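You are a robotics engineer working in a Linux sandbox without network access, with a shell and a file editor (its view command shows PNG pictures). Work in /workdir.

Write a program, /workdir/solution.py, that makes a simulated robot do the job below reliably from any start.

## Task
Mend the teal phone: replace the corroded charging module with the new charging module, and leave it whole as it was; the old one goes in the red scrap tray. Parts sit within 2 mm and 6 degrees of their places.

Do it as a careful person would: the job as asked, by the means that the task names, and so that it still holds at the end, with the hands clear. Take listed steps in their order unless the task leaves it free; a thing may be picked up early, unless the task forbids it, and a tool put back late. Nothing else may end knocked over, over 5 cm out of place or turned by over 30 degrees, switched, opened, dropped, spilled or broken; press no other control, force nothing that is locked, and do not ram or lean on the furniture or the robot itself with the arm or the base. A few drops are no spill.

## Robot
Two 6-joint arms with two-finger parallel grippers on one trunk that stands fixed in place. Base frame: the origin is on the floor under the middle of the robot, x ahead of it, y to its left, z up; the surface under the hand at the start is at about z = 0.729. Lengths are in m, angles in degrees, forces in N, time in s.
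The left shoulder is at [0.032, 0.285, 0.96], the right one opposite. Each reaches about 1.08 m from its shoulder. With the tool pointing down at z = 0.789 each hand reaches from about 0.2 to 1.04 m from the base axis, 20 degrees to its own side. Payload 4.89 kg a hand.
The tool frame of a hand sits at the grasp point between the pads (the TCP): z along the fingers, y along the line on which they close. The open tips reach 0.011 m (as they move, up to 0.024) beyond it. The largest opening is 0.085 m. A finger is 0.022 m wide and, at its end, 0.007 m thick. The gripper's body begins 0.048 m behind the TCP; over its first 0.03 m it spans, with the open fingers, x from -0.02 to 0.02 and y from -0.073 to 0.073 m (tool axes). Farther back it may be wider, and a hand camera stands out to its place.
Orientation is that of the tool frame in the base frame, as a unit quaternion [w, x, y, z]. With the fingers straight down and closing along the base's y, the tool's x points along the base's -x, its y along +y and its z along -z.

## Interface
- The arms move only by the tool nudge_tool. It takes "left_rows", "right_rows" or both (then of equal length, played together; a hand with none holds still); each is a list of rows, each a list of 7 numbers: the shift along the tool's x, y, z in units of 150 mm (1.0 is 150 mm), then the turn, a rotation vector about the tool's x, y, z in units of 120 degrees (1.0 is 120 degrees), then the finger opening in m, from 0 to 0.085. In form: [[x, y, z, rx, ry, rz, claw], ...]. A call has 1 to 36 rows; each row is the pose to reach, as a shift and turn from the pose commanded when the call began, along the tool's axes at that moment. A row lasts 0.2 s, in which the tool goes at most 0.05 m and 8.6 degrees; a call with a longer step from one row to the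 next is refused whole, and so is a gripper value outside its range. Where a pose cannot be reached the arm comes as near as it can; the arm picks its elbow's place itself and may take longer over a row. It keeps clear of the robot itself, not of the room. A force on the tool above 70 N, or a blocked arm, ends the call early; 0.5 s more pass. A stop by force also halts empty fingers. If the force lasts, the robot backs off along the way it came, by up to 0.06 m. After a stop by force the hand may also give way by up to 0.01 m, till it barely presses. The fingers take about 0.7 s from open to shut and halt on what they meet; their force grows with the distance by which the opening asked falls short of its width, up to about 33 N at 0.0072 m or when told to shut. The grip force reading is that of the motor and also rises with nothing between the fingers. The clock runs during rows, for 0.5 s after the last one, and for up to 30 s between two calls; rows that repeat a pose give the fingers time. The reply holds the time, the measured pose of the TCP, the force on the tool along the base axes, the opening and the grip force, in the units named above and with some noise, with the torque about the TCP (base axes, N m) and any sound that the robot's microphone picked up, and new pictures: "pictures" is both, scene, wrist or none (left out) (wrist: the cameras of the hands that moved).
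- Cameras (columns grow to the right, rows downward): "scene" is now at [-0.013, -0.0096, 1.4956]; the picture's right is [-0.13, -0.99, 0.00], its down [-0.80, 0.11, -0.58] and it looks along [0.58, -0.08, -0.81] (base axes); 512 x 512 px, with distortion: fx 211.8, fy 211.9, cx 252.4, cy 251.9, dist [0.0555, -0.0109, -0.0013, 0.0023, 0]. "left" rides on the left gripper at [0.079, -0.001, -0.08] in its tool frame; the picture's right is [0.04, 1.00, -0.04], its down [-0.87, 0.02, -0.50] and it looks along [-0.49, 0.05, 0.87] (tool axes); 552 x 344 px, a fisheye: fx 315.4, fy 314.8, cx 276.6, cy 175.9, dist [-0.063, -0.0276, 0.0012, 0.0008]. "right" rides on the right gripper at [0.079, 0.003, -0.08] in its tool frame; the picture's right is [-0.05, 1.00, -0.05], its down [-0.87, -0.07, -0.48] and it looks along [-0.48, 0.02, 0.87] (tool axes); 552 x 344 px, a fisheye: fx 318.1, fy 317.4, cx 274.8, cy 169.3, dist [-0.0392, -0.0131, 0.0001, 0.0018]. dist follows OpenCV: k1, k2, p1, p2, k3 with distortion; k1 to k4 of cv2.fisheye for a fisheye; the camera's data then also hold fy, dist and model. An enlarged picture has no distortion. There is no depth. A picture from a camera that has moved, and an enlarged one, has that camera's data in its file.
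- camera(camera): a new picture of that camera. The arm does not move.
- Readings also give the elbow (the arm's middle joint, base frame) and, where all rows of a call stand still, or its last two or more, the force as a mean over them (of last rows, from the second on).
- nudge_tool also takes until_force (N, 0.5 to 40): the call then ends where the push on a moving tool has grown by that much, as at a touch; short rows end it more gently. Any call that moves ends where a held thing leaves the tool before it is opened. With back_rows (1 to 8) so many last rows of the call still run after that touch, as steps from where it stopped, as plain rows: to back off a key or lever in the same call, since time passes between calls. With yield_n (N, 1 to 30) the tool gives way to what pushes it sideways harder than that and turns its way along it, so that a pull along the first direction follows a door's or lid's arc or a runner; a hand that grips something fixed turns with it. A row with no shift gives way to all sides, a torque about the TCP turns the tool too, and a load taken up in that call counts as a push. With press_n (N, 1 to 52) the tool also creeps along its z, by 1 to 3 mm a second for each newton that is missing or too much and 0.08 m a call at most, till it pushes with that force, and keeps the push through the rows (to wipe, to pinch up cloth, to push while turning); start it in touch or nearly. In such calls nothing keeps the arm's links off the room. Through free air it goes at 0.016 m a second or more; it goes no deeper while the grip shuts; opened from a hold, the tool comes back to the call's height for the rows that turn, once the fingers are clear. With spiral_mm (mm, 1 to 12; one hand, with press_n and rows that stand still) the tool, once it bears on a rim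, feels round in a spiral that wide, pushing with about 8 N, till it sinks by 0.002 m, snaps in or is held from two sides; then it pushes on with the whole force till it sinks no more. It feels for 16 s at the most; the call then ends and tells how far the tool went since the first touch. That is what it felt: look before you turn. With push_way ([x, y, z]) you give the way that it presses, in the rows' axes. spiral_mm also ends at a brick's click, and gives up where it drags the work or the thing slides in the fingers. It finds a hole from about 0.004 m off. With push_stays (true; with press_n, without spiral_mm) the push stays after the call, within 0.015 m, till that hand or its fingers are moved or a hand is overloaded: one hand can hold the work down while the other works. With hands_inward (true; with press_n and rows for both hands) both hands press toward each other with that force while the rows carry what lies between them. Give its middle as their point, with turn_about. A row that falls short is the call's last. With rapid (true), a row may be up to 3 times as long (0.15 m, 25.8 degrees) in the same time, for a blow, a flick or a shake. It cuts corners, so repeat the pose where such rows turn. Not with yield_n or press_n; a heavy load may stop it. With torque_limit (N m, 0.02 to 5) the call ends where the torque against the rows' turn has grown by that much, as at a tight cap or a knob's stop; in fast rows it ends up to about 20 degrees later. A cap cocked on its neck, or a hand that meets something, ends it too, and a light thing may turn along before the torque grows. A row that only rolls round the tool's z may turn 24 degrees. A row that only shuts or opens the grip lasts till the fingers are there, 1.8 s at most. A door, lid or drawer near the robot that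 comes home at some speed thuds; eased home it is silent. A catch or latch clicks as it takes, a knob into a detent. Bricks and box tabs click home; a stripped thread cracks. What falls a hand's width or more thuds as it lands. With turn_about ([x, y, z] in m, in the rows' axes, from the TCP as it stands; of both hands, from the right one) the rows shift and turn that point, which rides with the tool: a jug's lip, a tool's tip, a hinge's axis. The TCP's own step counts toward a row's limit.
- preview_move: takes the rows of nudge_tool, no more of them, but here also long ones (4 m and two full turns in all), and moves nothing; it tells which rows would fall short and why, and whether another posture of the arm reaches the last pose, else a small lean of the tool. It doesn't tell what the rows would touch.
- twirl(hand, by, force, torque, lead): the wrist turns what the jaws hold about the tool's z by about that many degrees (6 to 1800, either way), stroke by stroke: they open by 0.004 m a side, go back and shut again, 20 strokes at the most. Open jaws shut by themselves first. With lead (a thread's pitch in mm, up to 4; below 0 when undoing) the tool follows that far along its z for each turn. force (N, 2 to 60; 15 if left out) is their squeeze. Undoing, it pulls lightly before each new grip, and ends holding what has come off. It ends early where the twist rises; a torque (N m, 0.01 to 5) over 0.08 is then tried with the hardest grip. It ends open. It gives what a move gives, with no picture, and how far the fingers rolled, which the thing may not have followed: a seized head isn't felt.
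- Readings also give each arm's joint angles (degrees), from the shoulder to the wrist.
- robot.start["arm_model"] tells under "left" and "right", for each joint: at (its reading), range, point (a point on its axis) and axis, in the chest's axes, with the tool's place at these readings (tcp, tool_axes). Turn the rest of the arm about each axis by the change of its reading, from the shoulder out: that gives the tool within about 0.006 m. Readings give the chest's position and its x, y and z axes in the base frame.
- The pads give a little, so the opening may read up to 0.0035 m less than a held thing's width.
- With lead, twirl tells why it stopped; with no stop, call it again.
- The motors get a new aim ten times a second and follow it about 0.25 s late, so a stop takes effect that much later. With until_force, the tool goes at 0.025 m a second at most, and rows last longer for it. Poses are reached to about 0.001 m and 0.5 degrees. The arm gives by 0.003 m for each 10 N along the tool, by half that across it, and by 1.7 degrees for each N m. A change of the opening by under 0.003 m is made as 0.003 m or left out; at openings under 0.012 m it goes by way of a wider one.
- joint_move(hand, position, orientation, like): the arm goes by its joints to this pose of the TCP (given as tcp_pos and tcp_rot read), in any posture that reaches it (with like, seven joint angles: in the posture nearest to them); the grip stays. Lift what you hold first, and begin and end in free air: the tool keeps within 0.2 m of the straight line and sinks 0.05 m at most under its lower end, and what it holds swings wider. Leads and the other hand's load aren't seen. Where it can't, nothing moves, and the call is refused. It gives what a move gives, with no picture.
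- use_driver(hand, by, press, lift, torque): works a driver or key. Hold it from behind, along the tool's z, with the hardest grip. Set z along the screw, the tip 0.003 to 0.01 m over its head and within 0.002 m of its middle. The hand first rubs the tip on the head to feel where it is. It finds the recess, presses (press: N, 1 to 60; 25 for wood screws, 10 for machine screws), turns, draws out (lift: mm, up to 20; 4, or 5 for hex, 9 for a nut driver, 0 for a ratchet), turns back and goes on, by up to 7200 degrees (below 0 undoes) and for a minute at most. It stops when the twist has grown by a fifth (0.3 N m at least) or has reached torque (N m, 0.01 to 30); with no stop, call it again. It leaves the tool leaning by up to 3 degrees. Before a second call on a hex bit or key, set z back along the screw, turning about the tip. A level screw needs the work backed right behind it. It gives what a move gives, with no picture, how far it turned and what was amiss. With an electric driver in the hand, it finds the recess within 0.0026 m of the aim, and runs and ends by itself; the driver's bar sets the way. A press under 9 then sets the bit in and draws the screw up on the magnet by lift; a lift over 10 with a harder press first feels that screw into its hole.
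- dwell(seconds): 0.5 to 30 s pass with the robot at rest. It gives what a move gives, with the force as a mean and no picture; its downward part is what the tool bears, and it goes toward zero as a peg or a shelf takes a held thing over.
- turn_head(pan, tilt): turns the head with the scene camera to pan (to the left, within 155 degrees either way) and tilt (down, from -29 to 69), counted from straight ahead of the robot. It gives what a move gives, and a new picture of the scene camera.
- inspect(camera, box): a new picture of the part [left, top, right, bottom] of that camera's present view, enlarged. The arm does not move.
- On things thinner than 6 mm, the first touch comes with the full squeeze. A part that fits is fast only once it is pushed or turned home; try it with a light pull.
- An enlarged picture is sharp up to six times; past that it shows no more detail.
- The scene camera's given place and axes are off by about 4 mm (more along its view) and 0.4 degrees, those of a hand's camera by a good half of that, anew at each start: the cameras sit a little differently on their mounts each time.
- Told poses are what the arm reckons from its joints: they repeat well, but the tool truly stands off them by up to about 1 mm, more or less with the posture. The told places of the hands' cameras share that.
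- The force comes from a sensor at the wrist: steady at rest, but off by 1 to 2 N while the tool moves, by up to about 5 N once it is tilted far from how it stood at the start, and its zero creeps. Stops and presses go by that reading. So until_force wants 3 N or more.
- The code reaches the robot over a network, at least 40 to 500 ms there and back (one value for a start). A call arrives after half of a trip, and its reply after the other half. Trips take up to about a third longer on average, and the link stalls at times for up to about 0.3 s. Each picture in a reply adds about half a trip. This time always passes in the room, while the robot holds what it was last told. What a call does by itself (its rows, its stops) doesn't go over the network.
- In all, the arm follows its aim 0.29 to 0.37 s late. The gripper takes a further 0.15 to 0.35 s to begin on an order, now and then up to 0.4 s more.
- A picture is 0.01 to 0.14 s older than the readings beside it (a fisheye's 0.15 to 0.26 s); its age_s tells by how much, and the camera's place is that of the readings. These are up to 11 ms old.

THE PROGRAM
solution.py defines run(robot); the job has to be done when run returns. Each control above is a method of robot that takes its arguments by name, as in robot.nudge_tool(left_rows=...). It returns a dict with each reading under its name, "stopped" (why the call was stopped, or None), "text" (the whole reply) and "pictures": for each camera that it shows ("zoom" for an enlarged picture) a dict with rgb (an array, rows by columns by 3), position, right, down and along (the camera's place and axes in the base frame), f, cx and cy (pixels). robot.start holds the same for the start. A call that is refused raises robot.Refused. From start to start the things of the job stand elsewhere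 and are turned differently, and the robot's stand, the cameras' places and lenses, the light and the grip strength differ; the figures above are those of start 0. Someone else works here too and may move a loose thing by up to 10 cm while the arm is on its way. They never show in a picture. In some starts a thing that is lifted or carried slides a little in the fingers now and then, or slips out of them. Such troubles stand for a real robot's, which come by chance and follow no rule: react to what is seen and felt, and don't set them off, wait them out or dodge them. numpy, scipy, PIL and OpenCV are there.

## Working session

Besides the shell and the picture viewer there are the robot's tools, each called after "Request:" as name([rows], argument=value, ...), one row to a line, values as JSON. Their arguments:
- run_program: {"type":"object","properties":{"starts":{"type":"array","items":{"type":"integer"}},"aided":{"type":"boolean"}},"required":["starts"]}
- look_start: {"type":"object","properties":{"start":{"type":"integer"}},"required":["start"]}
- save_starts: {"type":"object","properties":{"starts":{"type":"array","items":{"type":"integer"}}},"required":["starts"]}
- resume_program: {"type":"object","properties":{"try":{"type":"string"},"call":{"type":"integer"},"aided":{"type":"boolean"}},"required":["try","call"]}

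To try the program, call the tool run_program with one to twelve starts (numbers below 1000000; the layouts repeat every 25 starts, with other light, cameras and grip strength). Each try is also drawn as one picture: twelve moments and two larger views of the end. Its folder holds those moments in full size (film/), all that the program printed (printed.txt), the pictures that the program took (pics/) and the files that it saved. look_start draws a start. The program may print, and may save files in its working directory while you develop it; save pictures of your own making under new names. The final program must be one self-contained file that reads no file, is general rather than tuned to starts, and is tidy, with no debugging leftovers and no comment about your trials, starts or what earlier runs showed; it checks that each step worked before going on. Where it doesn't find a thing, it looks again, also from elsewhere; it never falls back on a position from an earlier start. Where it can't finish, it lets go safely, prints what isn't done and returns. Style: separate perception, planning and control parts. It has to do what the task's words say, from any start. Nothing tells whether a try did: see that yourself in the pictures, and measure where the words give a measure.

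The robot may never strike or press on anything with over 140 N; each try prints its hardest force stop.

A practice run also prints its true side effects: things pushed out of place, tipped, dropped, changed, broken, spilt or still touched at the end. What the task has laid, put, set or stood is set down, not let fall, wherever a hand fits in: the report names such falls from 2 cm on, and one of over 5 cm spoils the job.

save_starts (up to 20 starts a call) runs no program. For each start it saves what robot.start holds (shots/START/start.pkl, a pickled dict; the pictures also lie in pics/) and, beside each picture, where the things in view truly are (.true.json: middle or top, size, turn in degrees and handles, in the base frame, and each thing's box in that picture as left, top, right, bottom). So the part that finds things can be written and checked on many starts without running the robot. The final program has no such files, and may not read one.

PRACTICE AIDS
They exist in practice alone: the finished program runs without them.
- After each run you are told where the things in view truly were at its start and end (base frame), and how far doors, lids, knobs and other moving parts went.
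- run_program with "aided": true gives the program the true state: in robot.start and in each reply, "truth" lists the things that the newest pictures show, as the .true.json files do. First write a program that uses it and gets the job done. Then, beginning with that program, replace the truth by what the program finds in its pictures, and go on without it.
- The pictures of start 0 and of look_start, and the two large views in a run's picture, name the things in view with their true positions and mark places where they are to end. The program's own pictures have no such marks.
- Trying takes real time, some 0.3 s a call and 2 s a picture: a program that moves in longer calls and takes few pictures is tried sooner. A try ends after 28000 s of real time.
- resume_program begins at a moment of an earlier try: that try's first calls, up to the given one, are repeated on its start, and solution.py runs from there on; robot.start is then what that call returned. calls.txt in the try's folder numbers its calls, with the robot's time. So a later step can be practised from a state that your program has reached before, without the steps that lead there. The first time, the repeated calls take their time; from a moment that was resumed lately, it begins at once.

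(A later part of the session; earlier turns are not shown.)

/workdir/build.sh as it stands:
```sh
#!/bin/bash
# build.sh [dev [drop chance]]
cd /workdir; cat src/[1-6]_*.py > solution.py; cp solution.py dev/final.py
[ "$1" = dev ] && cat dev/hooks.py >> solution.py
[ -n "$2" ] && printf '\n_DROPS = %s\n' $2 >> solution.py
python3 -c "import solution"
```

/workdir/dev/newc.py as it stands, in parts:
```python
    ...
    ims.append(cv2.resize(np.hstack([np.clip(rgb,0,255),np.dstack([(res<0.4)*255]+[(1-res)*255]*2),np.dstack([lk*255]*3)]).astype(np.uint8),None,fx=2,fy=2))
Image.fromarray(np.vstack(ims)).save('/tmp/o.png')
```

View /tmp/e58.png

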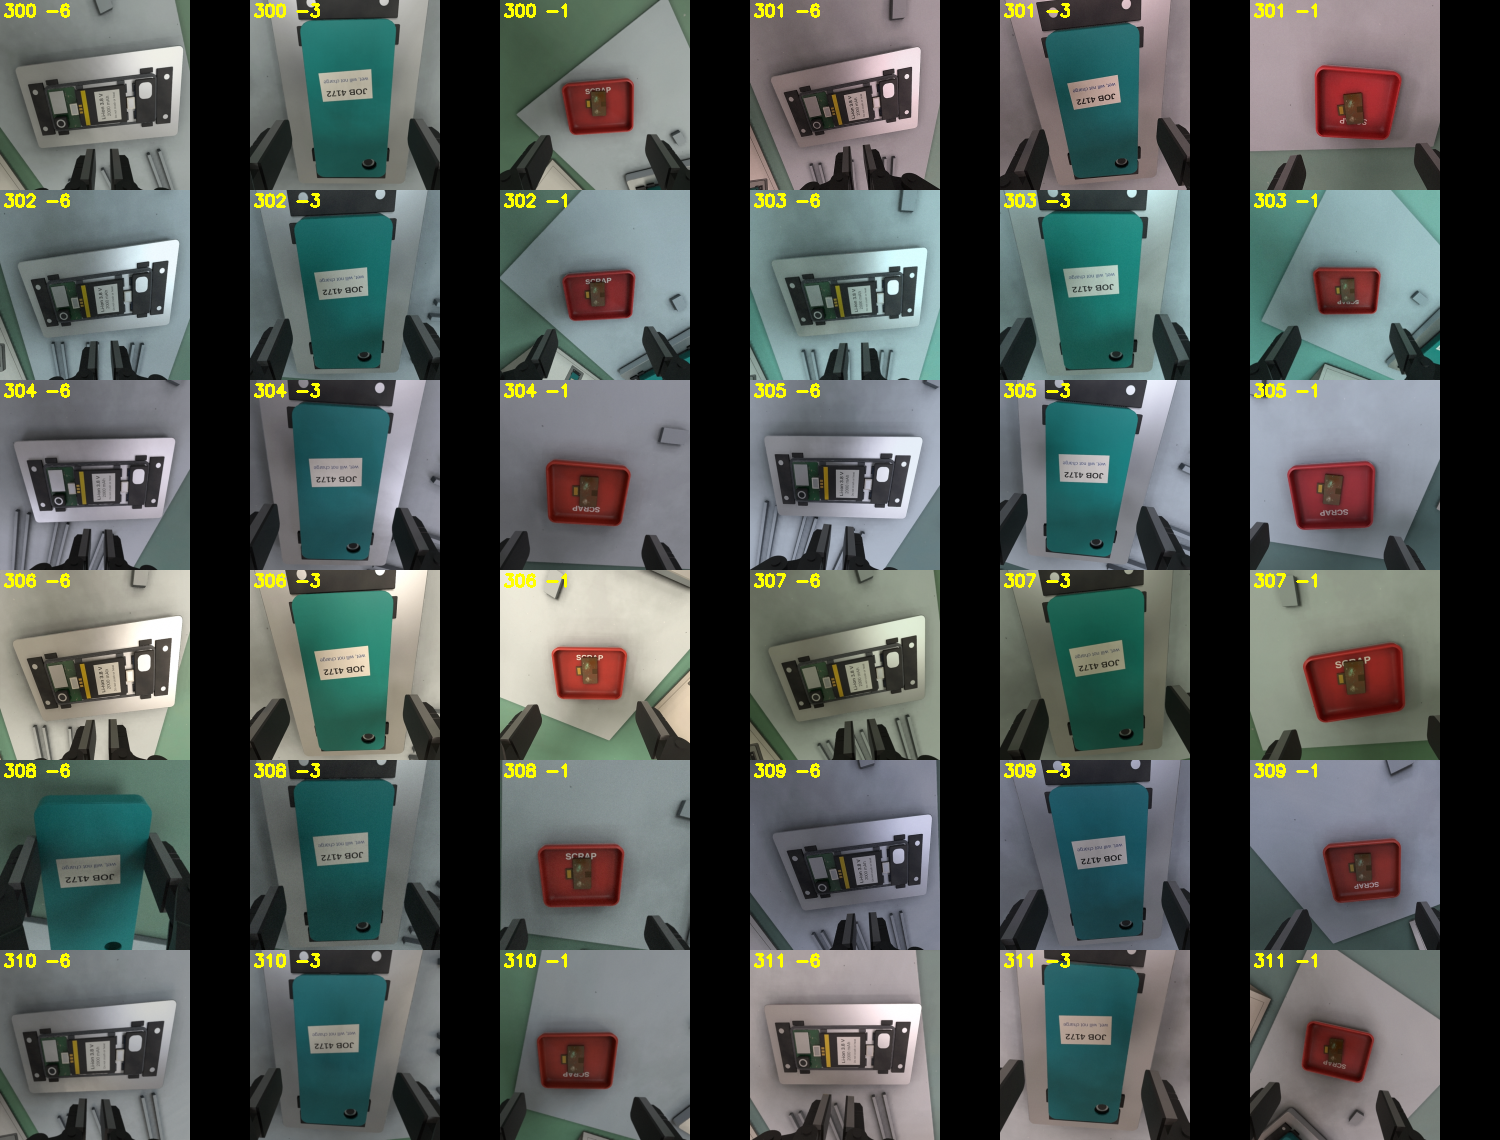

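Request:
run_program(starts=[312,313,314,315,316,317,318,319,320,321,322,323])

```text
start 312: the program ran to its end; ended at 612 s after 314 calls; force stops 0; side effects: none; picture: runs/059_start312/film.png
truly, at the start (base frame, m): phone body middle [0.63, 0.115, 0.756], turned -79.0 degrees; charging module middle [0.578, -0.009, 0.742], turned -90.0 degrees; teal back cover middle [0.63, 0.115, 0.759], turned -79.0 degrees; scrap top [0.662, -0.089, 0.736], turned -91.0 degrees; red scrap tray middle [0.662, -0.089, 0.742], turned -91.0 degrees; phone holder middle [0.63, 0.115, 0.742], turned -79.0 degrees; port repair parts board middle [0.635, 0.124, 0.732], turned -86.0 degrees
truly, at the end (base frame, m): phone body middle [0.631, 0.115, 0.756], turned -79.0 degrees; charging module middle [0.584, 0.106, 0.756], turned -79.0 degrees; teal back cover middle [0.631, 0.115, 0.759], turned -80.0 degrees; corroded charging module middle [0.659, -0.094, 0.739], turned 180.0 degrees; scrap top [0.663, -0.089, 0.736], turned -91.0 degrees
Trying again: stopped in row 5 (left hand): the held thing left the tool; the commanded pose is now the measured one
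The phone is mended and the corroded module lies in the scrap tray.

start 313: the program ran to its end; ended at 661 s after 306 calls; force stops 0; side effects: none; picture: runs/059_start313/film.png
truly, at the start (base frame, m): phone body middle [0.868, 0.13, 0.754], turned -94.0 degrees; charging module middle [0.846, -0.008, 0.743], turned -85.0 degrees; teal back cover middle [0.868, 0.13, 0.757], turned -94.0 degrees; scrap top [0.926, -0.091, 0.737], turned -103.0 degrees; phone holder middle [0.868, 0.13, 0.742], turned -94.0 degrees
truly, at the end (base frame, m): phone body middle [0.868, 0.131, 0.754], turned -94.0 degrees; charging module middle [0.824, 0.133, 0.755], turned -94.0 degrees; teal back cover middle [0.868, 0.131, 0.757], turned -94.0 degrees; corroded charging module middle [0.932, -0.094, 0.739], turned -59.0 degrees; scrap top [0.926, -0.091, 0.737], turned -103.0 degrees
The phone is mended and the corroded module lies in the scrap tray.

start 314: the program ran to its end; ended at 671 s after 349 calls; force stops 0; side effects: none; picture: runs/059_start314/film.png
truly, at the start (base frame, m): phone body middle [0.676, 0.157, 0.767], turned -66.0 degrees; charging module middle [0.635, 0.001, 0.755], turned -93.0 degrees; teal back cover middle [0.676, 0.157, 0.771], turned -66.0 degrees; scrap top [0.731, -0.085, 0.75], turned 154.0 degrees; phone holder middle [0.676, 0.157, 0.755], turned -66.0 degrees; port repair parts board middle [0.688, 0.138, 0.746], turned -83.0 degrees; red scrap tray middle [0.731, -0.085, 0.756], turned 154.0 degrees
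truly, at the end (base frame, m): phone body middle [0.675, 0.157, 0.767], turned -66.0 degrees; charging module middle [0.635, 0.139, 0.768], turned -66.0 degrees; teal back cover middle [0.675, 0.157, 0.771], turned -66.0 degrees; corroded charging module middle [0.732, -0.089, 0.752], turned -115.0 degrees; scrap top [0.731, -0.085, 0.75], turned 154.0 degrees
Trying again: the link strip did not snap home
The phone is mended and the corroded module lies in the scrap tray.

start 315: the program ran to its end; ended at 681 s after 335 calls; force stops 0; side effects: none; picture: runs/059_start315/film.png
truly, at the start (base frame, m): phone body middle [0.785, 0.095, 0.763], turned -92.0 degrees; charging module middle [0.755, -0.059, 0.75], turned -101.0 degrees; teal back cover middle [0.785, 0.095, 0.766], turned -92.0 degrees; scrap top [0.813, -0.172, 0.745], turned 64.0 degrees; red scrap tray middle [0.813, -0.172, 0.751], turned 64.0 degrees; phone holder middle [0.785, 0.095, 0.75], turned -92.0 degrees; port repair parts board middle [0.809, 0.078, 0.741], turned -88.0 degrees
truly, at the end (base frame, m): phone body middle [0.785, 0.095, 0.763], turned -92.0 degrees; charging module middle [0.741, 0.096, 0.763], turned -92.0 degrees; teal back cover middle [0.785, 0.095, 0.766], turned -92.0 degrees; corroded charging module middle [0.814, -0.174, 0.747], turned -66.0 degrees; scrap top [0.813, -0.172, 0.745], turned 64.0 degrees
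Trying again: the fingers do not get down beside the speaker box
The phone is mended and the corroded module lies in the scrap tray.

start 316: the program ran to its end; ended at 546 s after 311 calls; force stops 0; side effects: none; picture: runs/059_start316/film.png
truly, at the start (base frame, m): phone body middle [0.722, 0.098, 0.765], turned -79.0 degrees; charging module middle [0.685, -0.005, 0.751], turned -85.0 degrees; teal back cover middle [0.722, 0.098, 0.769], turned -79.0 degrees; scrap top [0.776, -0.085, 0.745], turned 72.0 degrees; red scrap tray middle [0.776, -0.085, 0.751], turned 72.0 degrees; port repair parts board middle [0.738, 0.127, 0.741], turned -85.0 degrees; phone holder middle [0.722, 0.098, 0.751], turned -79.0 degrees; port repair leaflet middle [1.013, 0.169, 0.866], turned -86.0 degrees
truly, at the end (base frame, m): phone body middle [0.722, 0.098, 0.765], turned -79.0 degrees; charging module middle [0.674, 0.088, 0.766], turned -79.0 degrees; teal back cover middle [0.722, 0.098, 0.769], turned -79.0 degrees; corroded charging module middle [0.775, -0.089, 0.747], turned 165.0 degrees; scrap top [0.776, -0.085, 0.745], turned 72.0 degrees
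The phone is mended and the corroded module lies in the scrap tray.

start 317: the program ran to its end; ended at 582 s after 319 calls; force stops 0; side effects: none; picture: runs/059_start317/film.png
truly, at the start (base frame, m): phone body middle [0.615, 0.079, 0.754], turned -78.0 degrees; charging module middle [0.584, -0.052, 0.742], turned -93.0 degrees; teal back cover middle [0.615, 0.079, 0.757], turned -78.0 degrees; scrap top [0.652, -0.166, 0.737], turned -170.0 degrees; red scrap tray middle [0.652, -0.166, 0.744], turned -170.0 degrees; phone holder middle [0.615, 0.079, 0.742], turned -78.0 degrees; port repair parts board middle [0.642, 0.077, 0.733], turned -88.0 degrees; port repair leaflet middle [0.906, 0.043, 0.858], turned -88.0 degrees
truly, at the end (base frame, m): phone body middle [0.616, 0.079, 0.754], turned -78.0 degrees; charging module middle [0.574, 0.071, 0.755], turned -78.0 degrees; teal back cover middle [0.616, 0.079, 0.757], turned -79.0 degrees; corroded charging module middle [0.648, -0.161, 0.739], turned 90.0 degrees; scrap top [0.652, -0.166, 0.737], turned -170.0 degrees
Trying again: stopped in row 6 (left hand): the held thing left the tool; the commanded pose is now the measured one
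The phone is mended and the corroded module lies in the scrap tray.

start 318: the program ran to its end; ended at 566 s after 300 calls; force stops 0; side effects: none; picture: runs/059_start318/film.png
truly, at the start (base frame, m): phone body middle [0.646, -0.037, 0.756], turned -81.0 degrees; charging module middle [0.569, -0.173, 0.742], turned 67.0 degrees; teal back cover middle [0.646, -0.037, 0.76], turned -81.0 degrees; scrap top [0.638, -0.289, 0.736], turned -90.0 degrees; red scrap tray middle [0.638, -0.289, 0.742], turned -90.0 degrees; phone holder middle [0.646, -0.037, 0.743], turned -81.0 degrees; port repair parts board middle [0.648, -0.048, 0.733], turned -95.0 degrees
truly, at the end (base frame, m): phone body middle [0.646, -0.037, 0.756], turned -81.0 degrees; charging module middle [0.598, -0.044, 0.757], turned -81.0 degrees; teal back cover middle [0.646, -0.037, 0.76], turned -81.0 degrees; corroded charging module middle [0.633, -0.293, 0.739], turned 180.0 degrees; scrap top [0.638, -0.288, 0.736], turned -90.0 degrees
The phone is mended and the corroded module lies in the scrap tray.

start 319: the program ran to its end; ended at 600 s after 316 calls; force stops 0; side effects: none; picture: runs/059_start319/film.png
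truly, at the start (base frame, m): phone body middle [0.697, 0.084, 0.765], turned -92.0 degrees; charging module middle [0.63, -0.058, 0.753], turned 63.0 degrees; teal back cover middle [0.697, 0.084, 0.769], turned -92.0 degrees; scrap top [0.704, -0.183, 0.747], turned 87.0 degrees; red scrap tray middle [0.704, -0.183, 0.753], turned 87.0 degrees; phone holder middle [0.697, 0.084, 0.753], turned -92.0 degrees; port repair parts board middle [0.702, 0.065, 0.743], turned -92.0 degrees; port repair leaflet middle [0.972, 0.045, 0.869], turned -89.0 degrees
truly, at the end (base frame, m): phone body middle [0.697, 0.084, 0.765], turned -92.0 degrees; charging module middle [0.653, 0.086, 0.766], turned -92.0 degrees; teal back cover middle [0.697, 0.084, 0.769], turned -92.0 degrees; corroded charging module middle [0.699, -0.187, 0.749], turned 180.0 degrees; scrap top [0.704, -0.183, 0.747], turned 87.0 degrees
The phone is mended and the corroded module lies in the scrap tray.

start 320: the program ran to its end; ended at 624 s after 300 calls; force stops 0; side effects: none; picture: runs/059_start320/film.png
truly, at the start (base frame, m): phone body middle [0.72, -0.034, 0.754], turned -91.0 degrees; charging module middle [0.669, -0.139, 0.74], turned -91.0 degrees; teal back cover middle [0.72, -0.034, 0.758], turned -91.0 degrees; scrap top [0.744, -0.26, 0.734], turned 23.0 degrees; red scrap tray middle [0.744, -0.26, 0.741], turned 23.0 degrees; phone holder middle [0.72, -0.034, 0.74], turned -91.0 degrees; port repair parts board middle [0.74, -0.017, 0.73], turned -96.0 degrees; port repair leaflet middle [0.995, -0.129, 0.855], turned -96.0 degrees
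truly, at the end (base frame, m): phone body middle [0.721, -0.034, 0.754], turned -91.0 degrees; charging module middle [0.671, -0.034, 0.755], turned -91.0 degrees; teal back cover middle [0.721, -0.034, 0.758], turned -91.0 degrees; corroded charging module middle [0.738, -0.258, 0.737], turned 115.0 degrees; scrap top [0.744, -0.26, 0.734], turned 23.0 degrees
The phone is mended and the corroded module lies in the scrap tray.

start 321: the program ran to its end; ended at 587 s after 303 calls; force stops 0; side effects: none; picture: runs/059_start321/film.png
truly, at the start (base frame, m): phone body middle [0.642, 0.032, 0.756], turned -88.0 degrees; charging module middle [0.599, -0.082, 0.742], turned -89.0 degrees; teal back cover middle [0.642, 0.032, 0.759], turned -88.0 degrees; scrap top [0.679, -0.167, 0.736], turned -71.0 degrees; port repair parts board middle [0.649, 0.052, 0.732], turned -85.0 degrees; phone holder middle [0.642, 0.032, 0.742], turned -88.0 degrees; red scrap tray middle [0.679, -0.167, 0.742], turned -71.0 degrees; port repair leaflet middle [0.918, 0.074, 0.857], turned -85.0 degrees
truly, at the end (base frame, m): phone body middle [0.642, 0.032, 0.756], turned -88.0 degrees; charging module middle [0.594, 0.031, 0.756], turned -88.0 degrees; teal back cover middle [0.642, 0.032, 0.759], turned -88.0 degrees; corroded charging module middle [0.675, -0.173, 0.738], turned -160.0 degrees; scrap top [0.679, -0.167, 0.736], turned -71.0 degrees
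The phone is mended and the corroded module lies in the scrap tray.

start 322: the program ran to its end; ended at 588 s after 286 calls; force stops 0; side effects: none; picture: runs/059_start322/film.png
truly, at the start (base frame, m): phone body middle [0.648, 0.077, 0.768], turned -82.0 degrees; charging module middle [0.602, -0.03, 0.756], turned 86.0 degrees; teal back cover middle [0.648, 0.077, 0.772], turned -82.0 degrees; scrap top [0.712, -0.14, 0.75], turned -55.0 degrees; phone holder middle [0.648, 0.077, 0.755], turned -82.0 degrees; port repair parts board middle [0.658, 0.107, 0.746], turned -84.0 degrees; red scrap tray middle [0.712, -0.14, 0.756], turned -55.0 degrees; port repair leaflet middle [0.929, 0.133, 0.87], turned -82.0 degrees
truly, at the end (base frame, m): phone body middle [0.649, 0.077, 0.768], turned -82.0 degrees; charging module middle [0.616, -0.005, 0.752], turned 174.0 degrees; link strip middle [0.336, 0.187, 0.741], turned -82.0 degrees; speaker box middle [0.479, -0.045, 0.742], turned -82.0 degrees; flat battery middle [0.438, 0.21, 0.741], turned -82.0 degrees; teal back cover middle [0.419, 0.071, 0.743], turned -82.0 degrees; corroded charging module middle [0.716, -0.142, 0.752], turned -145.0 degrees; scrap top [0.712, -0.14, 0.75], turned -55.0 degrees
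Trying again: stopped in row 12 (left hand): the held thing left the tool; the commanded pose is now the measured one
Trying again: the fingers do not get down beside the new module
Trying again: the fingers do not get down beside the new module
Trying again: the fingers do not get down beside the new module
Trying again: the fingers do not get down beside the new module
Trying again: the fingers do not get down beside the new module
Trying again: the fingers do not get down beside the new module
Trying again: the fingers do not get down beside the new module
Trying again: the fingers do not get down beside the new module
Trying again: the fingers do not get down beside the new module
Trying again: the fingers do not get down beside the new module
Stopped: the fingers do not get down beside the new module. Not done: fit the new module; fit the link strip; fit the speaker box; fit the battery; fit the back cover; see that the corroded module lies in the scrap tray.

start 323: the program ran to its end; ended at 552 s after 299 calls; force stops 0; side effects: none; picture: runs/059_start323/film.png
truly, at the start (base frame, m): phone body middle [0.65, -0.015, 0.765], turned -92.0 degrees; charging module middle [0.6, -0.165, 0.751], turned -116.0 degrees; teal back cover middle [0.65, -0.015, 0.769], turned -92.0 degrees; scrap top [0.664, -0.272, 0.746], turned 20.0 degrees; phone holder middle [0.65, -0.015, 0.752], turned -92.0 degrees; red scrap tray middle [0.664, -0.272, 0.752], turned 20.0 degrees; port repair parts board middle [0.679, -0.036, 0.742], turned -95.0 degrees
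truly, at the end (base frame, m): phone body middle [0.65, -0.015, 0.765], turned -92.0 degrees; charging module middle [0.601, -0.013, 0.766], turned -92.0 degrees; teal back cover middle [0.65, -0.015, 0.769], turned -92.0 degrees; corroded charging module middle [0.657, -0.271, 0.748], turned 105.0 degrees; scrap top [0.664, -0.272, 0.746], turned 20.0 degrees
The phone is mended and the corroded module lies in the scrap tray.
```

```bash
cd /workdir; cut -c1-200 runs/059_start322/calls.txt | sed -n 135,290p; ls runs/059_start322/pics | grep png | tail -40
```

```text
135 260.9 s nudge_tool
136 263.2 s nudge_tool
137 265.2 s nudge_tool
138 266.7 s nudge_tool
139 268.0 s nudge_tool
140 269.4 s nudge_tool
141 272.3 s nudge_tool
142 273.8 s nudge_tool
143 274.7 s nudge_tool
144 275.6 s nudge_tool
145 283.4 s nudge_tool
146 283.4 s inspect
147 291.2 s nudge_tool
148 291.3 s inspect
149 297.1 s nudge_tool
150 297.1 s inspect
151 303.6 s nudge_tool
152 303.6 s inspect
153 307.0 s nudge_tool
154 309.2 s nudge_tool
155 310.4 s nudge_tool
156 311.7 s nudge_tool
157 313.0 s nudge_tool
158 313.9 s nudge_tool
159 321.2 s nudge_tool
160 321.3 s inspect
161 326.5 s nudge_tool
162 326.6 s inspect
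163 328.7 s nudge_tool
164 330.7 s nudge_tool
165 331.8 s nudge_tool
166 333.1 s nudge_tool
167 334.4 s nudge_tool
168 335.3 s nudge_tool
169 340.3 s nudge_tool
170 340.3 s inspect
171 345.3 s nudge_tool
172 345.4 s inspect
173 347.8 s nudge_tool
174 349.8 s nudge_tool
175 350.8 s nudge_tool
176 352.2 s nudge_tool
177 353.5 s nudge_tool
178 354.4 s nudge_tool
179 359.3 s nudge_tool
180 359.4 s inspect
181 364.6 s nudge_tool
182 364.6 s inspect
183 367.6 s nudge_tool
184 369.6 s nudge_tool
185 370.7 s nudge_tool
186 372.0 s nudge_tool
187 373.3 s nudge_tool
188 374.2 s nudge_tool
189 379.4 s nudge_tool
190 379.4 s inspect
191 386.8 s nudge_tool
192 386.9 s inspect
193 387.9 s nudge_tool
194 393.0 s nudge_tool
195 399.1 s nudge_tool
196 400.2 s nudge_tool
197 402.0 s nudge_tool
198 403.1 s nudge_tool
199 404.3 s nudge_tool
200 406.6 s nudge_tool
201 407.8 s nudge_tool
202 408.8 s nudge_tool
203 411.1 s nudge_tool
204 413.1 s nudge_tool
205 418.2 s nudge_tool
206 418.3 s inspect
207 421.1 s nudge_tool
208 423.2 s nudge_tool
209 424.3 s nudge_tool
210 425.6 s nudge_tool
211 426.9 s nudge_tool
212 427.9 s nudge_tool
213 435.2 s nudge_tool
214 435.2 s inspect
215 440.4 s nudge_tool
216 440.5 s inspect
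217 442.9 s nudge_tool
218 444.9 s nudge_tool
219 445.9 s nudge_tool
220 447.3 s nudge_tool
221 448.6 s nudge_tool
222 449.5 s nudge_tool
223 454.4 s nudge_tool
224 454.5 s inspect
225 459.5 s nudge_tool
226 459.5 s inspect
227 461.9 s nudge_tool
228 463.9 s nudge_tool
229 465.0 s nudge_tool
230 466.3 s nudge_tool
231 467.6 s nudge_tool
232 468.6 s nudge_tool
233 473.5 s nudge_tool
234 473.5 s inspect
235 478.5 s nudge_tool
236 478.6 s inspect
237 482.0 s nudge_tool
238 484.0 s nudge_tool
239 485.0 s nudge_tool
240 486.4 s nudge_tool
241 487.7 s nudge_tool
242 488.6 s nudge_tool
243 493.5 s nudge_tool
244 493.6 s inspect
245 501.0 s nudge_tool
246 501.0 s inspect
247 502.0 s nudge_tool
248 507.0 s nudge_tool
249 513.3 s nudge_tool
250 514.4 s nudge_tool
251 516.8 s nudge_tool
252 518.0 s nudge_tool
253 519.2 s nudge_tool
254 521.5 s nudge_tool
255 522.7 s nudge_tool
256 523.9 s nudge_tool
257 526.2 s nudge_tool
258 528.1 s nudge_tool
259 533.2 s nudge_tool
260 533.3 s inspect
261 536.3 s nudge_tool
262 538.5 s nudge_tool
263 539.5 s nudge_tool
264 540.9 s nudge_tool
265 542.2 s nudge_tool
266 543.1 s nudge_tool
267 550.5 s nudge_tool
268 550.5 s inspect
269 555.5 s nudge_tool
270 555.6 s inspect
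271 558.0 s nudge_tool
272 559.9 s nudge_tool
273 561.0 s nudge_tool
274 562.3 s nudge_tool
275 563.6 s nudge_tool
276 564.5 s nudge_tool
277 569.4 s nudge_tool
278 569.5 s inspect
279 574.5 s nudge_tool
280 574.5 s inspect
281 576.9 s nudge_tool
282 578.9 s nudge_tool
283 580.0 s nudge_tool
284 581.3 s nudge_tool
285 582.6 s nudge_tool
286 587.6 s nudge_tool
104_zoom.png
107_zoom.png
116_zoom.png
126_zoom.png
129_zoom.png
140_zoom.png
141_zoom.png
150_zoom.png
152_zoom.png
155_zoom.png
157_zoom.png
159_zoom.png
162_zoom.png
164_zoom.png
178_zoom.png
180_zoom.png
182_zoom.png
185_zoom.png
194_zoom.png
196_zoom.png
205_zoom.png
207_zoom.png
216_zoom.png
218_zoom.png
227_zoom.png
229_zoom.png
244_zoom.png
253_zoom.png
255_zoom.png
264_zoom.png
266_zoom.png
275_zoom.png
277_zoom.png
285_zoom.png
288_zoom.png
303_zoom.png
311_zoom.png
313_zoom.png
322_zoom.png
324_zoom.png
```

View /workdir/runs/059_start322/film.png

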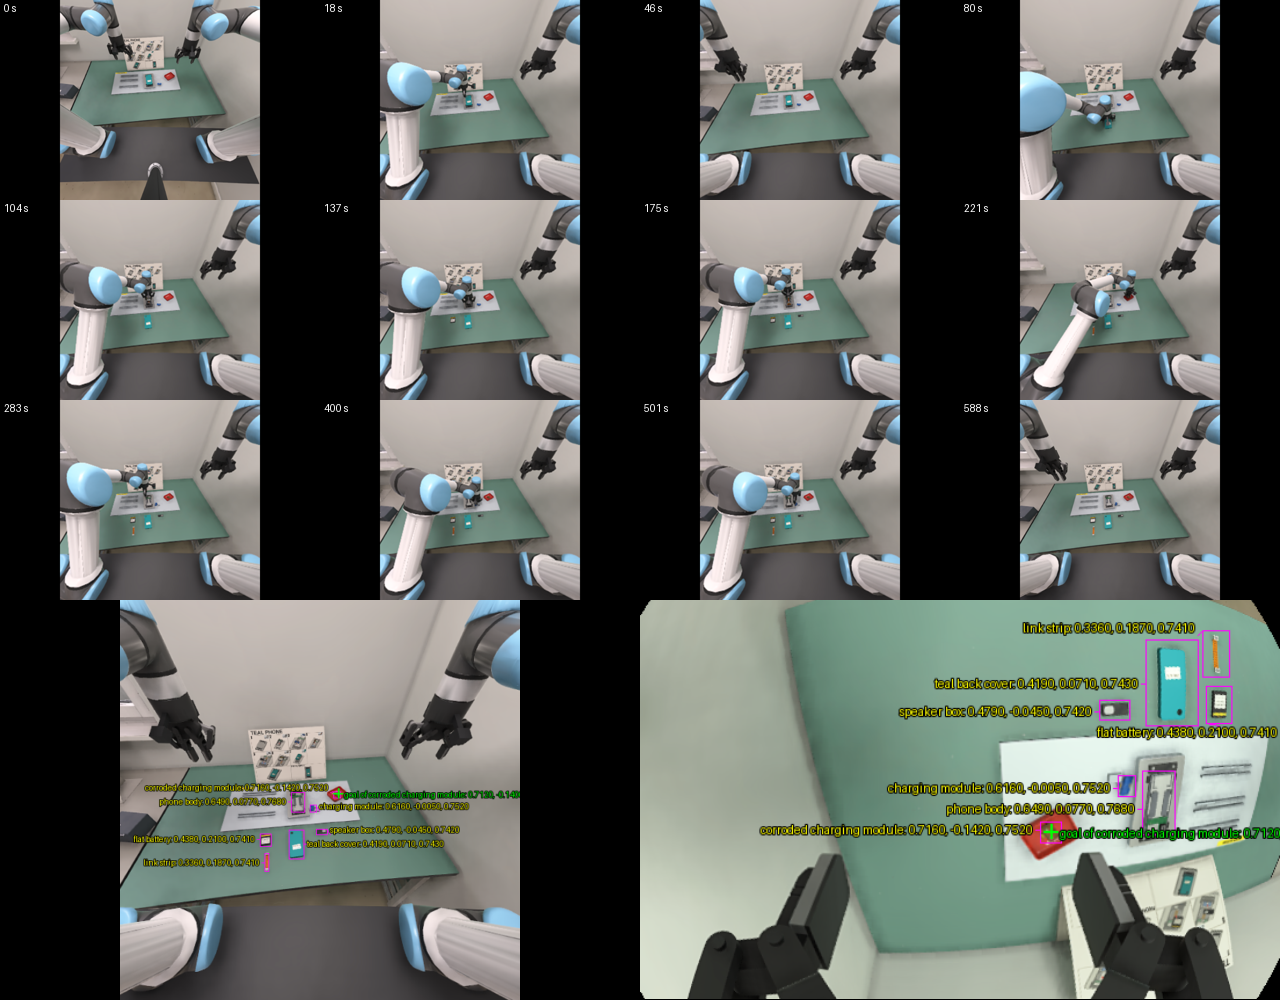

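```bash
cd /workdir && cat > dev/zooms.py <<'E'
import sys,glob,cv2,numpy as np
d=sys.argv[1]; a,b=int(sys.argv[2]),int(sys.argv[3]); cols=int(sys.argv[4]); W=int(sys.argv[5])
z=[f for f in sorted(glob.glob(f'runs/{d}/pics/*_zoom.png')) if a<=int(f.split('/')[-1][:3])<=b]
tiles=[]
for f in z:
    im=cv2.imread(f); s=min(W/im.shape[1],W/im.shape[0]); im=cv2.resize(im,None,fx=s,fy=s,interpolation=cv2.INTER_AREA)
    t=np.zeros((W,W,3),np.uint8); t[:im.shape[0],:im.shape[1]]=im[:W,:W]
    cv2.putText(t,f.split('/')[-1][:3],(3,16),0,0.55,(0,255,255),2); tiles.append(t)
while len(tiles)%cols: tiles.append(np.zeros((W,W,3),np.uint8))
cv2.imwrite('/tmp/o.png',np.vstack([np.hstack(tiles[i:i+cols]) for i in range(0,len(tiles),cols)]))
E
python3 dev/zooms.py 059_start322 155 266 5 300
```

```text
(no output)
```

View /tmp/o.png

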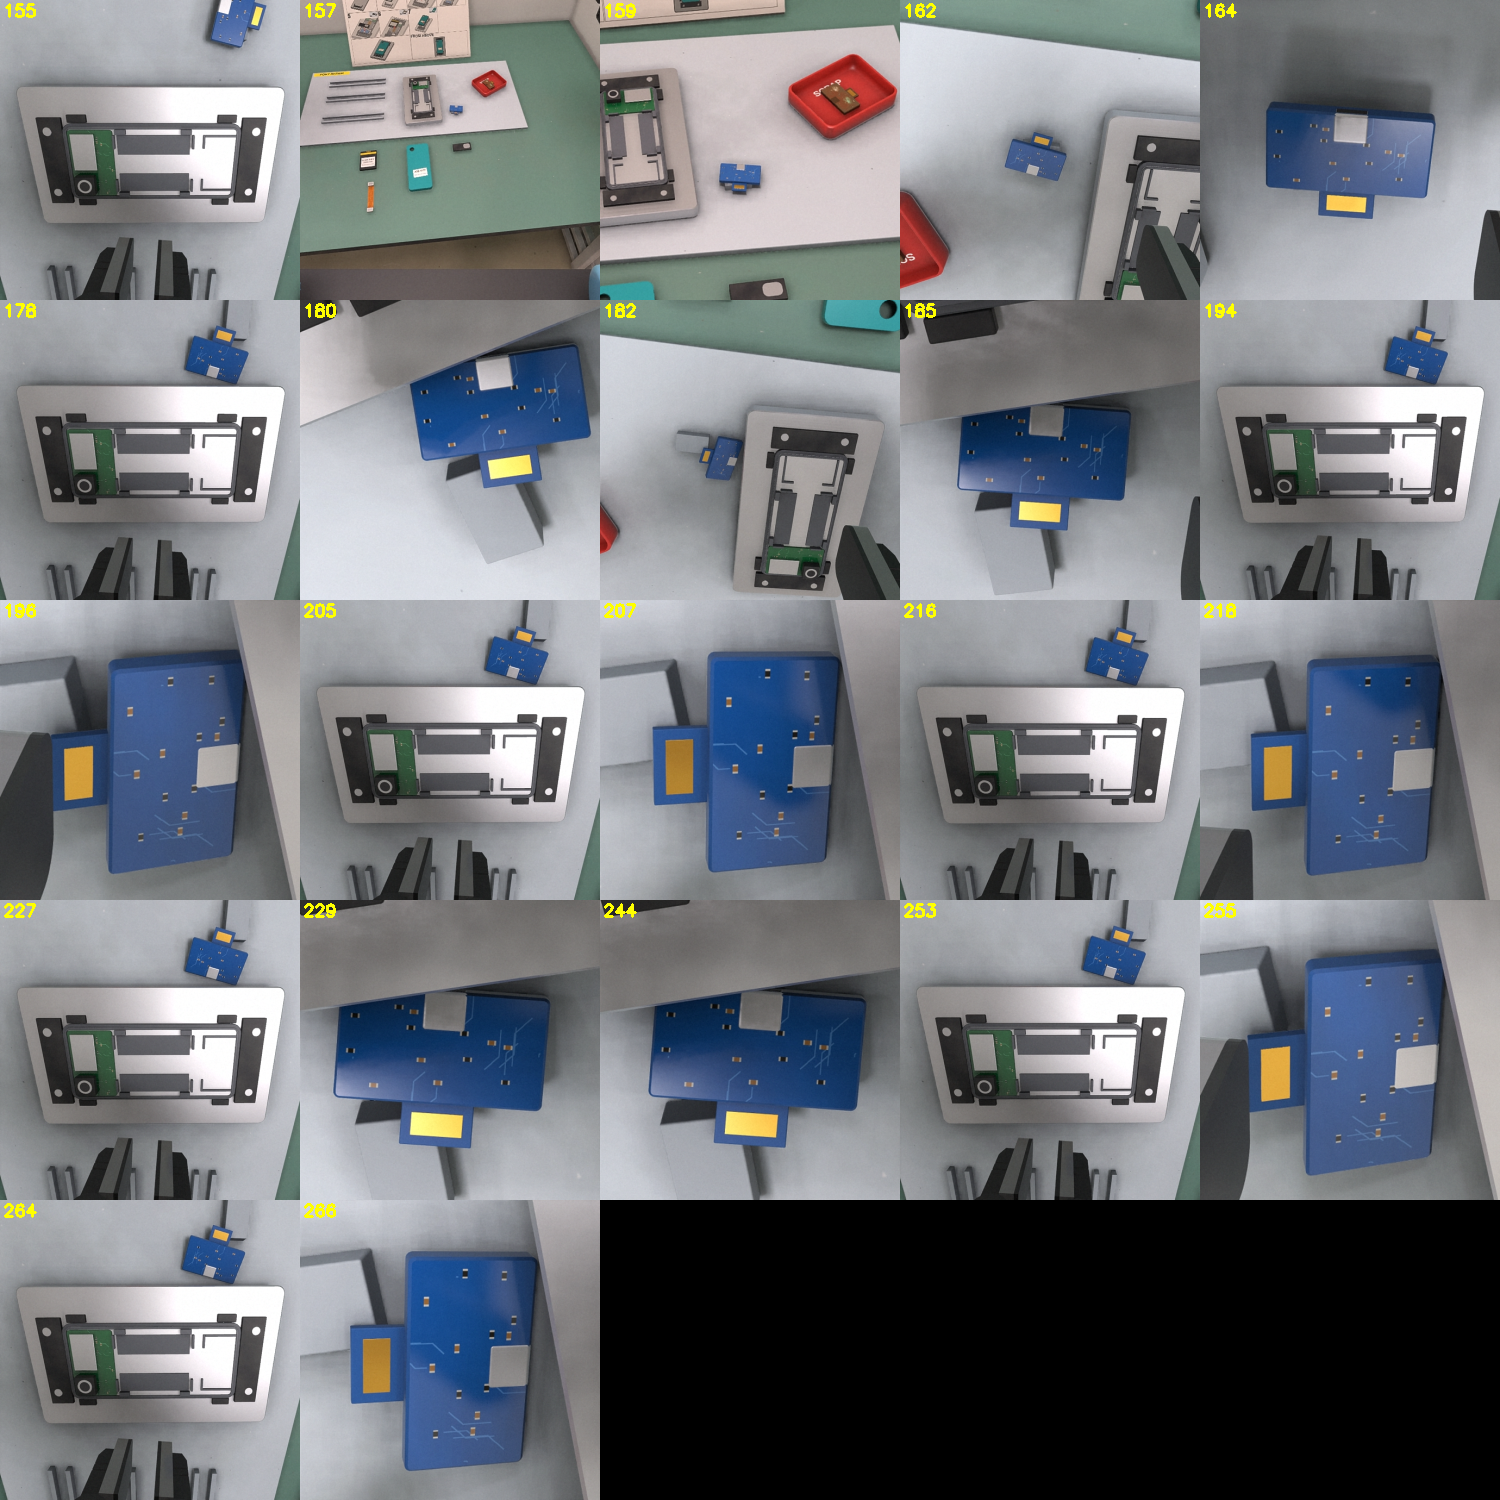

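```bash
cd /workdir && cat dev/hooks.py && cat dev/resume.py && ./build.sh dev
```

```text
# ---------------- development hooks
import pickle as _pk, time as _tm, traceback as _tb, builtins as _bi
np.set_printoptions(precision=2, suppress=True, linewidth=220)
_S = dict(t=0, call=0, pic=0, truth={}, rep=None, calls=[])
_TN = {"back cover": "teal back cover", "battery": "flat battery", "speaker box": "speaker box", "link strip": "link strip",
       "corroded module": "corroded charging module", "new module": "charging module"}
_TN.update({'overturned ' + k: v for k, v in list(_TN.items())})
def _log(*a):
    with open('log.txt', 'a') as f: _bi.print('%3d %5.1f' % (_S['call'], _S['t']), *a, file=f)
def print(*a):
    _log('PRINT', *a); _bi.print(*[str(x)[:150] for x in a])
def _ps(T):
    e = Rotation.from_matrix(T[:3, :3]).as_euler('ZYX', degrees=True)
    return '(%.1f %.1f %.1f | %.1f %.1f %.1f)' % (*(T[:3, 3] * 1000), *e)
class _Robot:
    def __init__(s, r):
        s._r = r; s.start = r.start; s.Refused = r.Refused
    def __getattr__(s, n):
        def f(**k):
            if n == 'nudge_tool' and _S.get('drop') and len(k.get(_S['rep'].hand.side + '_rows', ())) > 6: r = _drop(s._r, k[_S['rep'].hand.side + '_rows'])
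            else: r = getattr(s._r, n)(**k)
            _S['call'] += 1; _S['t'] = r.get('time', _S['t'])
            for t in r.get('truth', []): _S['truth'][t['name']] = (t, _S['call'])
            if n == 'inspect': _S['pic'] += 1
            c = dict(r); c['pictures'] = {a: {x: (y if x != 'rgb' else y.shape) for x, y in b.items()} for a, b in r.get('pictures', {}).items()}
            _S['calls'].append((n, k, c))
            return r
        return f
_DROPS = 0
def _drop(robot, rows):
    _S['drop'] = 0; rng = _S['rng']; h = _S['rep'].hand; b = _S['rep'].bench
    P = np.array([apply(inv(b.phone) @ h.aim @ h.TOOL_AXES, np.array(r[:3]) * 0.15) for r in rows])
    near = [i for i in range(1, len(rows) - 1) if abs(P[i, 0]) < 0.16 and abs(P[i, 1]) < 0.24] or [2]
    i = max(int(rng.choice(near)) - 2, 0)
    rows = [list(r[:6]) + [min(r[6] + 0.014, 0.085) if n >= i else r[6]] for n, r in enumerate(rows[:i + 4])]
    r = robot.nudge_tool(**{h.side + '_rows': rows}); t = r['text']
    r = robot.nudge_tool(**{h.side + '_rows': [[0] * 6 + [h.opening]] * 3}); r['stopped'] = 'TEST DROP: the held thing left the tool'
    _log('  DROP', _S['rep'].held.name, [l for l in t.splitlines() if l.startswith('heard')])
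    return r
def _maybe_drop(s, target):
    rng = _S.setdefault('rng', np.random.default_rng(int(s.bench.phone[0, 3] * 1e9) + int(_tm.time())))
    key = (s.held.name, _S.get('step'))
    if key not in _S.setdefault('dropped', set()) and rng.random() < _DROPS: _S['drop'] = 1
    _S['dropped'].add(key)
def _wrap(owner, name, after=None, before=None):
    g = globals(); old = getattr(owner, name) if owner else g[name]
    def new(*a, **k):
        if before: before(*a, **k)
        r = old(*a, **k)
        if after: after(r, *a, **k)
        return r
    setattr(owner, name, new) if owner else g.__setitem__(name, new)
def _rel(T):
    b = _S['rep'].scout.bench
    return _ps(inv(b.phone) @ T) if b else _ps(T)
def _play_after(r, h, poses, **o):
    tip = h.pose @ pose((0, 0, -finger_reach(h.width)))
    snd = [l for l in _S['calls'][-1][2]['text'].splitlines() if l.startswith(('heard', 'stops so'))]
    _log('    mv' + 'L' * (h.side == 'left'), 'F' if o else ' ', 'tip', _rel(tip), 'err', (h.aim[:3, 3] - h.pose[:3, 3]) * 1000, 'w %.1f/%.1f g %.0f' % (h.width * 1000, h.opening * 1000, _S['calls'][-1][2][h.side + '_grasp_force']), 'f', h.force, *snd, (r or '')[28:70])
_wrap(Hand, '_play', _play_after)
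_wrap(Camera, 'look', lambda v, *a: setattr(v, 'id', _S['pic']))
def _name(shape):
    b = _S['rep'].scout.bench
    return next((p for p, s in b.shapes.items() if s is shape), None) if b else None
def _fit_after(r, views, shape, guess, *a, **k):
    p = _name(shape); b = _S['rep'].scout.bench; tr = ''
    if p and _TN[p.name] in _S['truth']:
        t, c = _S['truth'][_TN[p.name]]
        mid = apply(r.pose, [(shape.points[:, 0].max() + shape.points[:, 0].min()) / 2, 0, -shape.height / 2])
        tr = 'vs truth%s %s yaw %.1f tilt %d' % ('' if c == _S['call'] else '(old)', (mid - t['centre']) * 1000, wrap(yaw_of(r.pose) - t['yaw'] - 90), t['tilt'])
    _log('  fit', p.name if p else '', [v.id for v in views], 'score %.2f' % r.score, 'seat', _ps(inv(b.seat(p)) @ r.pose) if p else '', 'chg', _ps(inv(guess) @ r.pose), tr)
_wrap(None, 'fit', _fit_after)
_wrap(None, 'search', lambda r, v, sh, *a, **k: _log('  search', getattr(_name(sh), 'name', ''), v.id, 'score %.2f' % r.score, _ps(r.pose)))
_wrap(None, 'find_tray', lambda r, v, *a: _log('  tray', v.id, 'score %.2f' % r.score, _ps(r.pose), [_S['truth'].get('red scrap tray', [{}])[0].get(k) for k in ('centre', 'yaw')]))
_wrap(None, 'survey_holder', lambda r, m, g: _log('  survey', len(m), _ps(r[0]), 'scale %.4f' % r[1], 'cam', _ps(r[2]), 'miss %.3f' % r[3]))
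_wrap(None, 'balance_white', lambda r, v, p: _log('  balance', v.camera.name, v.camera.balance, 'light %.0f' % v.light))
_wrap(Repair, '__init__', lambda r, s, rb: _S.__setitem__('rep', s))
_wrap(Scout, 'touch_off', lambda r, s, p, sc: _log('  touch_off %.2f' % ((r[2, 3] - p[2, 3]) * 1000), _S['truth'].get('phone body', [None])[0]))
for _n in ('take_out', 'scrap', 'put_in', 'grasp', 'carry', 'lower', 'press_home', 'seek', 'hunt', 'let_go', 'turn_over', 'rake'):
    _wrap(Repair if hasattr(Repair, _n) else Scout, _n, None, lambda s, *a, _n=_n, **k: _log(('== ' if _n in ('take_out', 'scrap', 'put_in', 'loosen') else ' -') + _n, *[x.name for x in a if isinstance(x, Part)]))
for _n in ('take_out', 'scrap', 'put_in'): _wrap(Repair, _n, None, lambda *a, _n=_n: _S.__setitem__('step', _n))
_wrap(Repair, 'carry', lambda *a: _S.__setitem__('drop', 0), _maybe_drop)
_wrap(Repair, 'lower', lambda r, *a: _log('  rest %.1f' % (r * 1000)))
_wrap(Repair, 'feel_top', lambda r, *a: _log('  proud %.1f' % (r * 1000)))
_wrap(Scout, 'in_fingers', lambda r, s, p, g: _log('  slide', p.name, _ps(inv(g) @ r) if r is not None else None))
_wrap(None, 'screws_near', lambda r, v, p: _log('  screws', v.id, len(p), len(r[0])))
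_wrap(Scout, 'newcomer', lambda r, s, p: _log('  newcomer', p.name, _S['pic'], None if r is None else _ps(r), _S['truth'].get(_TN[p.name], [{}])[0].get('centre')))
_FORCE = {}      # phone x in cm -> (side, how far the phone is made to seem)
def _chosen(r, s):
    p = s.scout.bench.phone[:3, 3]; key = min(_FORCE, key=lambda k: np.hypot(*(np.array(k) - p[:2])), default=None)
    if key is not None and np.hypot(*(np.array(key) - p[:2])) < 0.03:
        side, far = _FORCE[key]
        if s.hand.side != side: s.hand, s.helper = s.helper, s.hand; s.scout.hand = s.hand
        if far:
            d = far - s.hand.arm.stretch(np.array(key)); Arm.SPAN -= d; globals()['UPRIGHT_REACH'] -= d
    _log('  hand', s.hand.side, 'phone %.3f tray %.3f span %.3f' % (s.hand.arm.stretch(p), s.hand.arm.stretch(s.scout.bench.tray[:3, 3]), Arm.SPAN))
_wrap(Repair, 'choose_hand', _chosen)
_wrap(Repair, 'grasp', lambda r, s, *a: _log('  hold', s.hold))
_wrap(Bench, 'move_phone', None, lambda b, mv: _log('  follow', _ps(inv(b.phone) @ mv @ b.phone), '%.2f' % yaw_of(mv)))
_run = run
def run(robot):
    t0 = _tm.time()
    try:
        _run(_Robot(robot))
    except Exception:
        _log(_tb.format_exc()); _bi.print(_tb.format_exc()[-400:])
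    st = dict(robot.start); st['pictures'] = {a: {x: (y if x != 'rgb' else y.shape) for x, y in b.items()} for a, b in st['pictures'].items()}
    _pk.dump((st, _S['calls']), open('calls.pkl', 'wb'))
    _log('real %.0f s cpu %.0f s pics %d' % (_tm.time() - t0, _tm.process_time(), _S['pic']))
"""resume.py [-n steps] run:call ... [script.py] : build a dev solution.py that goes on from any of these logged calls (script defines go(rep))"""
import sys, base64, zlib, subprocess, re; sys.path.insert(0,'/workdir/dev')
from replay import *
def state(run,N):
    run='/workdir/runs/'+run; cache=run+'/state%d.pkl'%N
    drops=sum(int(l.split()[0])<N for l in open(run+'/log.txt') if '  DROP' in l); print(os.path.basename(run),'real call',N+drops)
    if os.path.exists(cache): return pickle.load(open(cache,'rb'))
    m=module(run+'/solution.py','old'); m._DROPS=0; f=Fake(run); f.calls=f.calls[:N]; lens=f.start['pictures']
    cur=[0]; old=m.Repair.persist
    def persist(s,*a): old(s,*a); cur[0]+=1
    m.Repair.persist=persist
    last={}; play=m.Hand._play
    def _play(h,*a,**k):
        r=play(h,*a,**k); last[h.side]=h.opening; return r
    m.Hand._play=_play
    pics=[]; init=m.View.__init__; seen=[]; fp=m.Scout.find_phone
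    def vinit(v,p,c): init(v,p,c); c.name=='scene' and pics.append((p,v))
    m.View.__init__=vinit
    m.Scout.find_phone=lambda s:(seen.append(fp(s)),seen[-1])[1]
    cwd=os.getcwd(); os.chdir(tempfile.mkdtemp()); so=sys.stdout; sys.stdout=open(os.devnull,'w')
    try: m._run(m._Robot(f))
    except End: pass
    os.chdir(cwd); sys.stdout=so; r=m._S['rep']; b=r.bench; sc=r.scout; v=pics[0][1]
    scorr=sc.scene.correction if isinstance(seen[0],tuple) else m.pose((b.phone[:3,3]-v.slide(seen[0][:3,3],b.phone[2,3]))@v.told[:3,:3])
    keep=b.mat_room>0.03
    st=dict(step=cur[0],phone=b.phone,scale=b.scale,places={p.name:v for p,v in b.places.items()},fitted=[p.name for p in b.fitted],tray=b.tray,mat=(b.mat_points[keep].astype('f4'),b.mat_room[keep].astype('f4')),
      corr=sc.wrist.correction,scorr=scorr,first=pics[1][0],bal=(sc.wrist.balance,sc.scene.balance),mount=(sc.wrist.mount,sc.scene.mount),held=r.held and r.held.name,grip=r.grip,hold=getattr(r,'hold',None) and r.hold.__dict__,aim=r.hand.aim,opening=last[r.hand.side],side=r.hand.side,span=m.Arm.SPAN,up=m.UPRIGHT_REACH,haim=r.helper.aim,lens=lens,landmarks=getattr(sc,'landmarks',None),time=m._S['t'])
    print(' step',cur[0],r.steps()[cur[0]][0],'held',st['held']); pickle.dump(st,open(cache,'wb')); return st
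A=sys.argv[1:]; n=99
if A[0]=='-n': n=int(A[1]); A=A[2:]
S=[state(a.split(':')[0],int(a.split(':')[1])) for a in A if ':' in a]
subprocess.run(['./build.sh','dev'])
with open('solution.py','a') as o:
    o.write('\n_STATE=%r\n_NSTEPS=%d\n'%(base64.b64encode(zlib.compress(pickle.dumps(S))),n))
    o.write(open('dev/resume_tail.py').read())
    if A[-1].endswith('.py'): o.write(open(A[-1]).read()+'\nRepair.steps=lambda s:[("go",lambda: go(s))]\nATTEMPTS=1\n')
```

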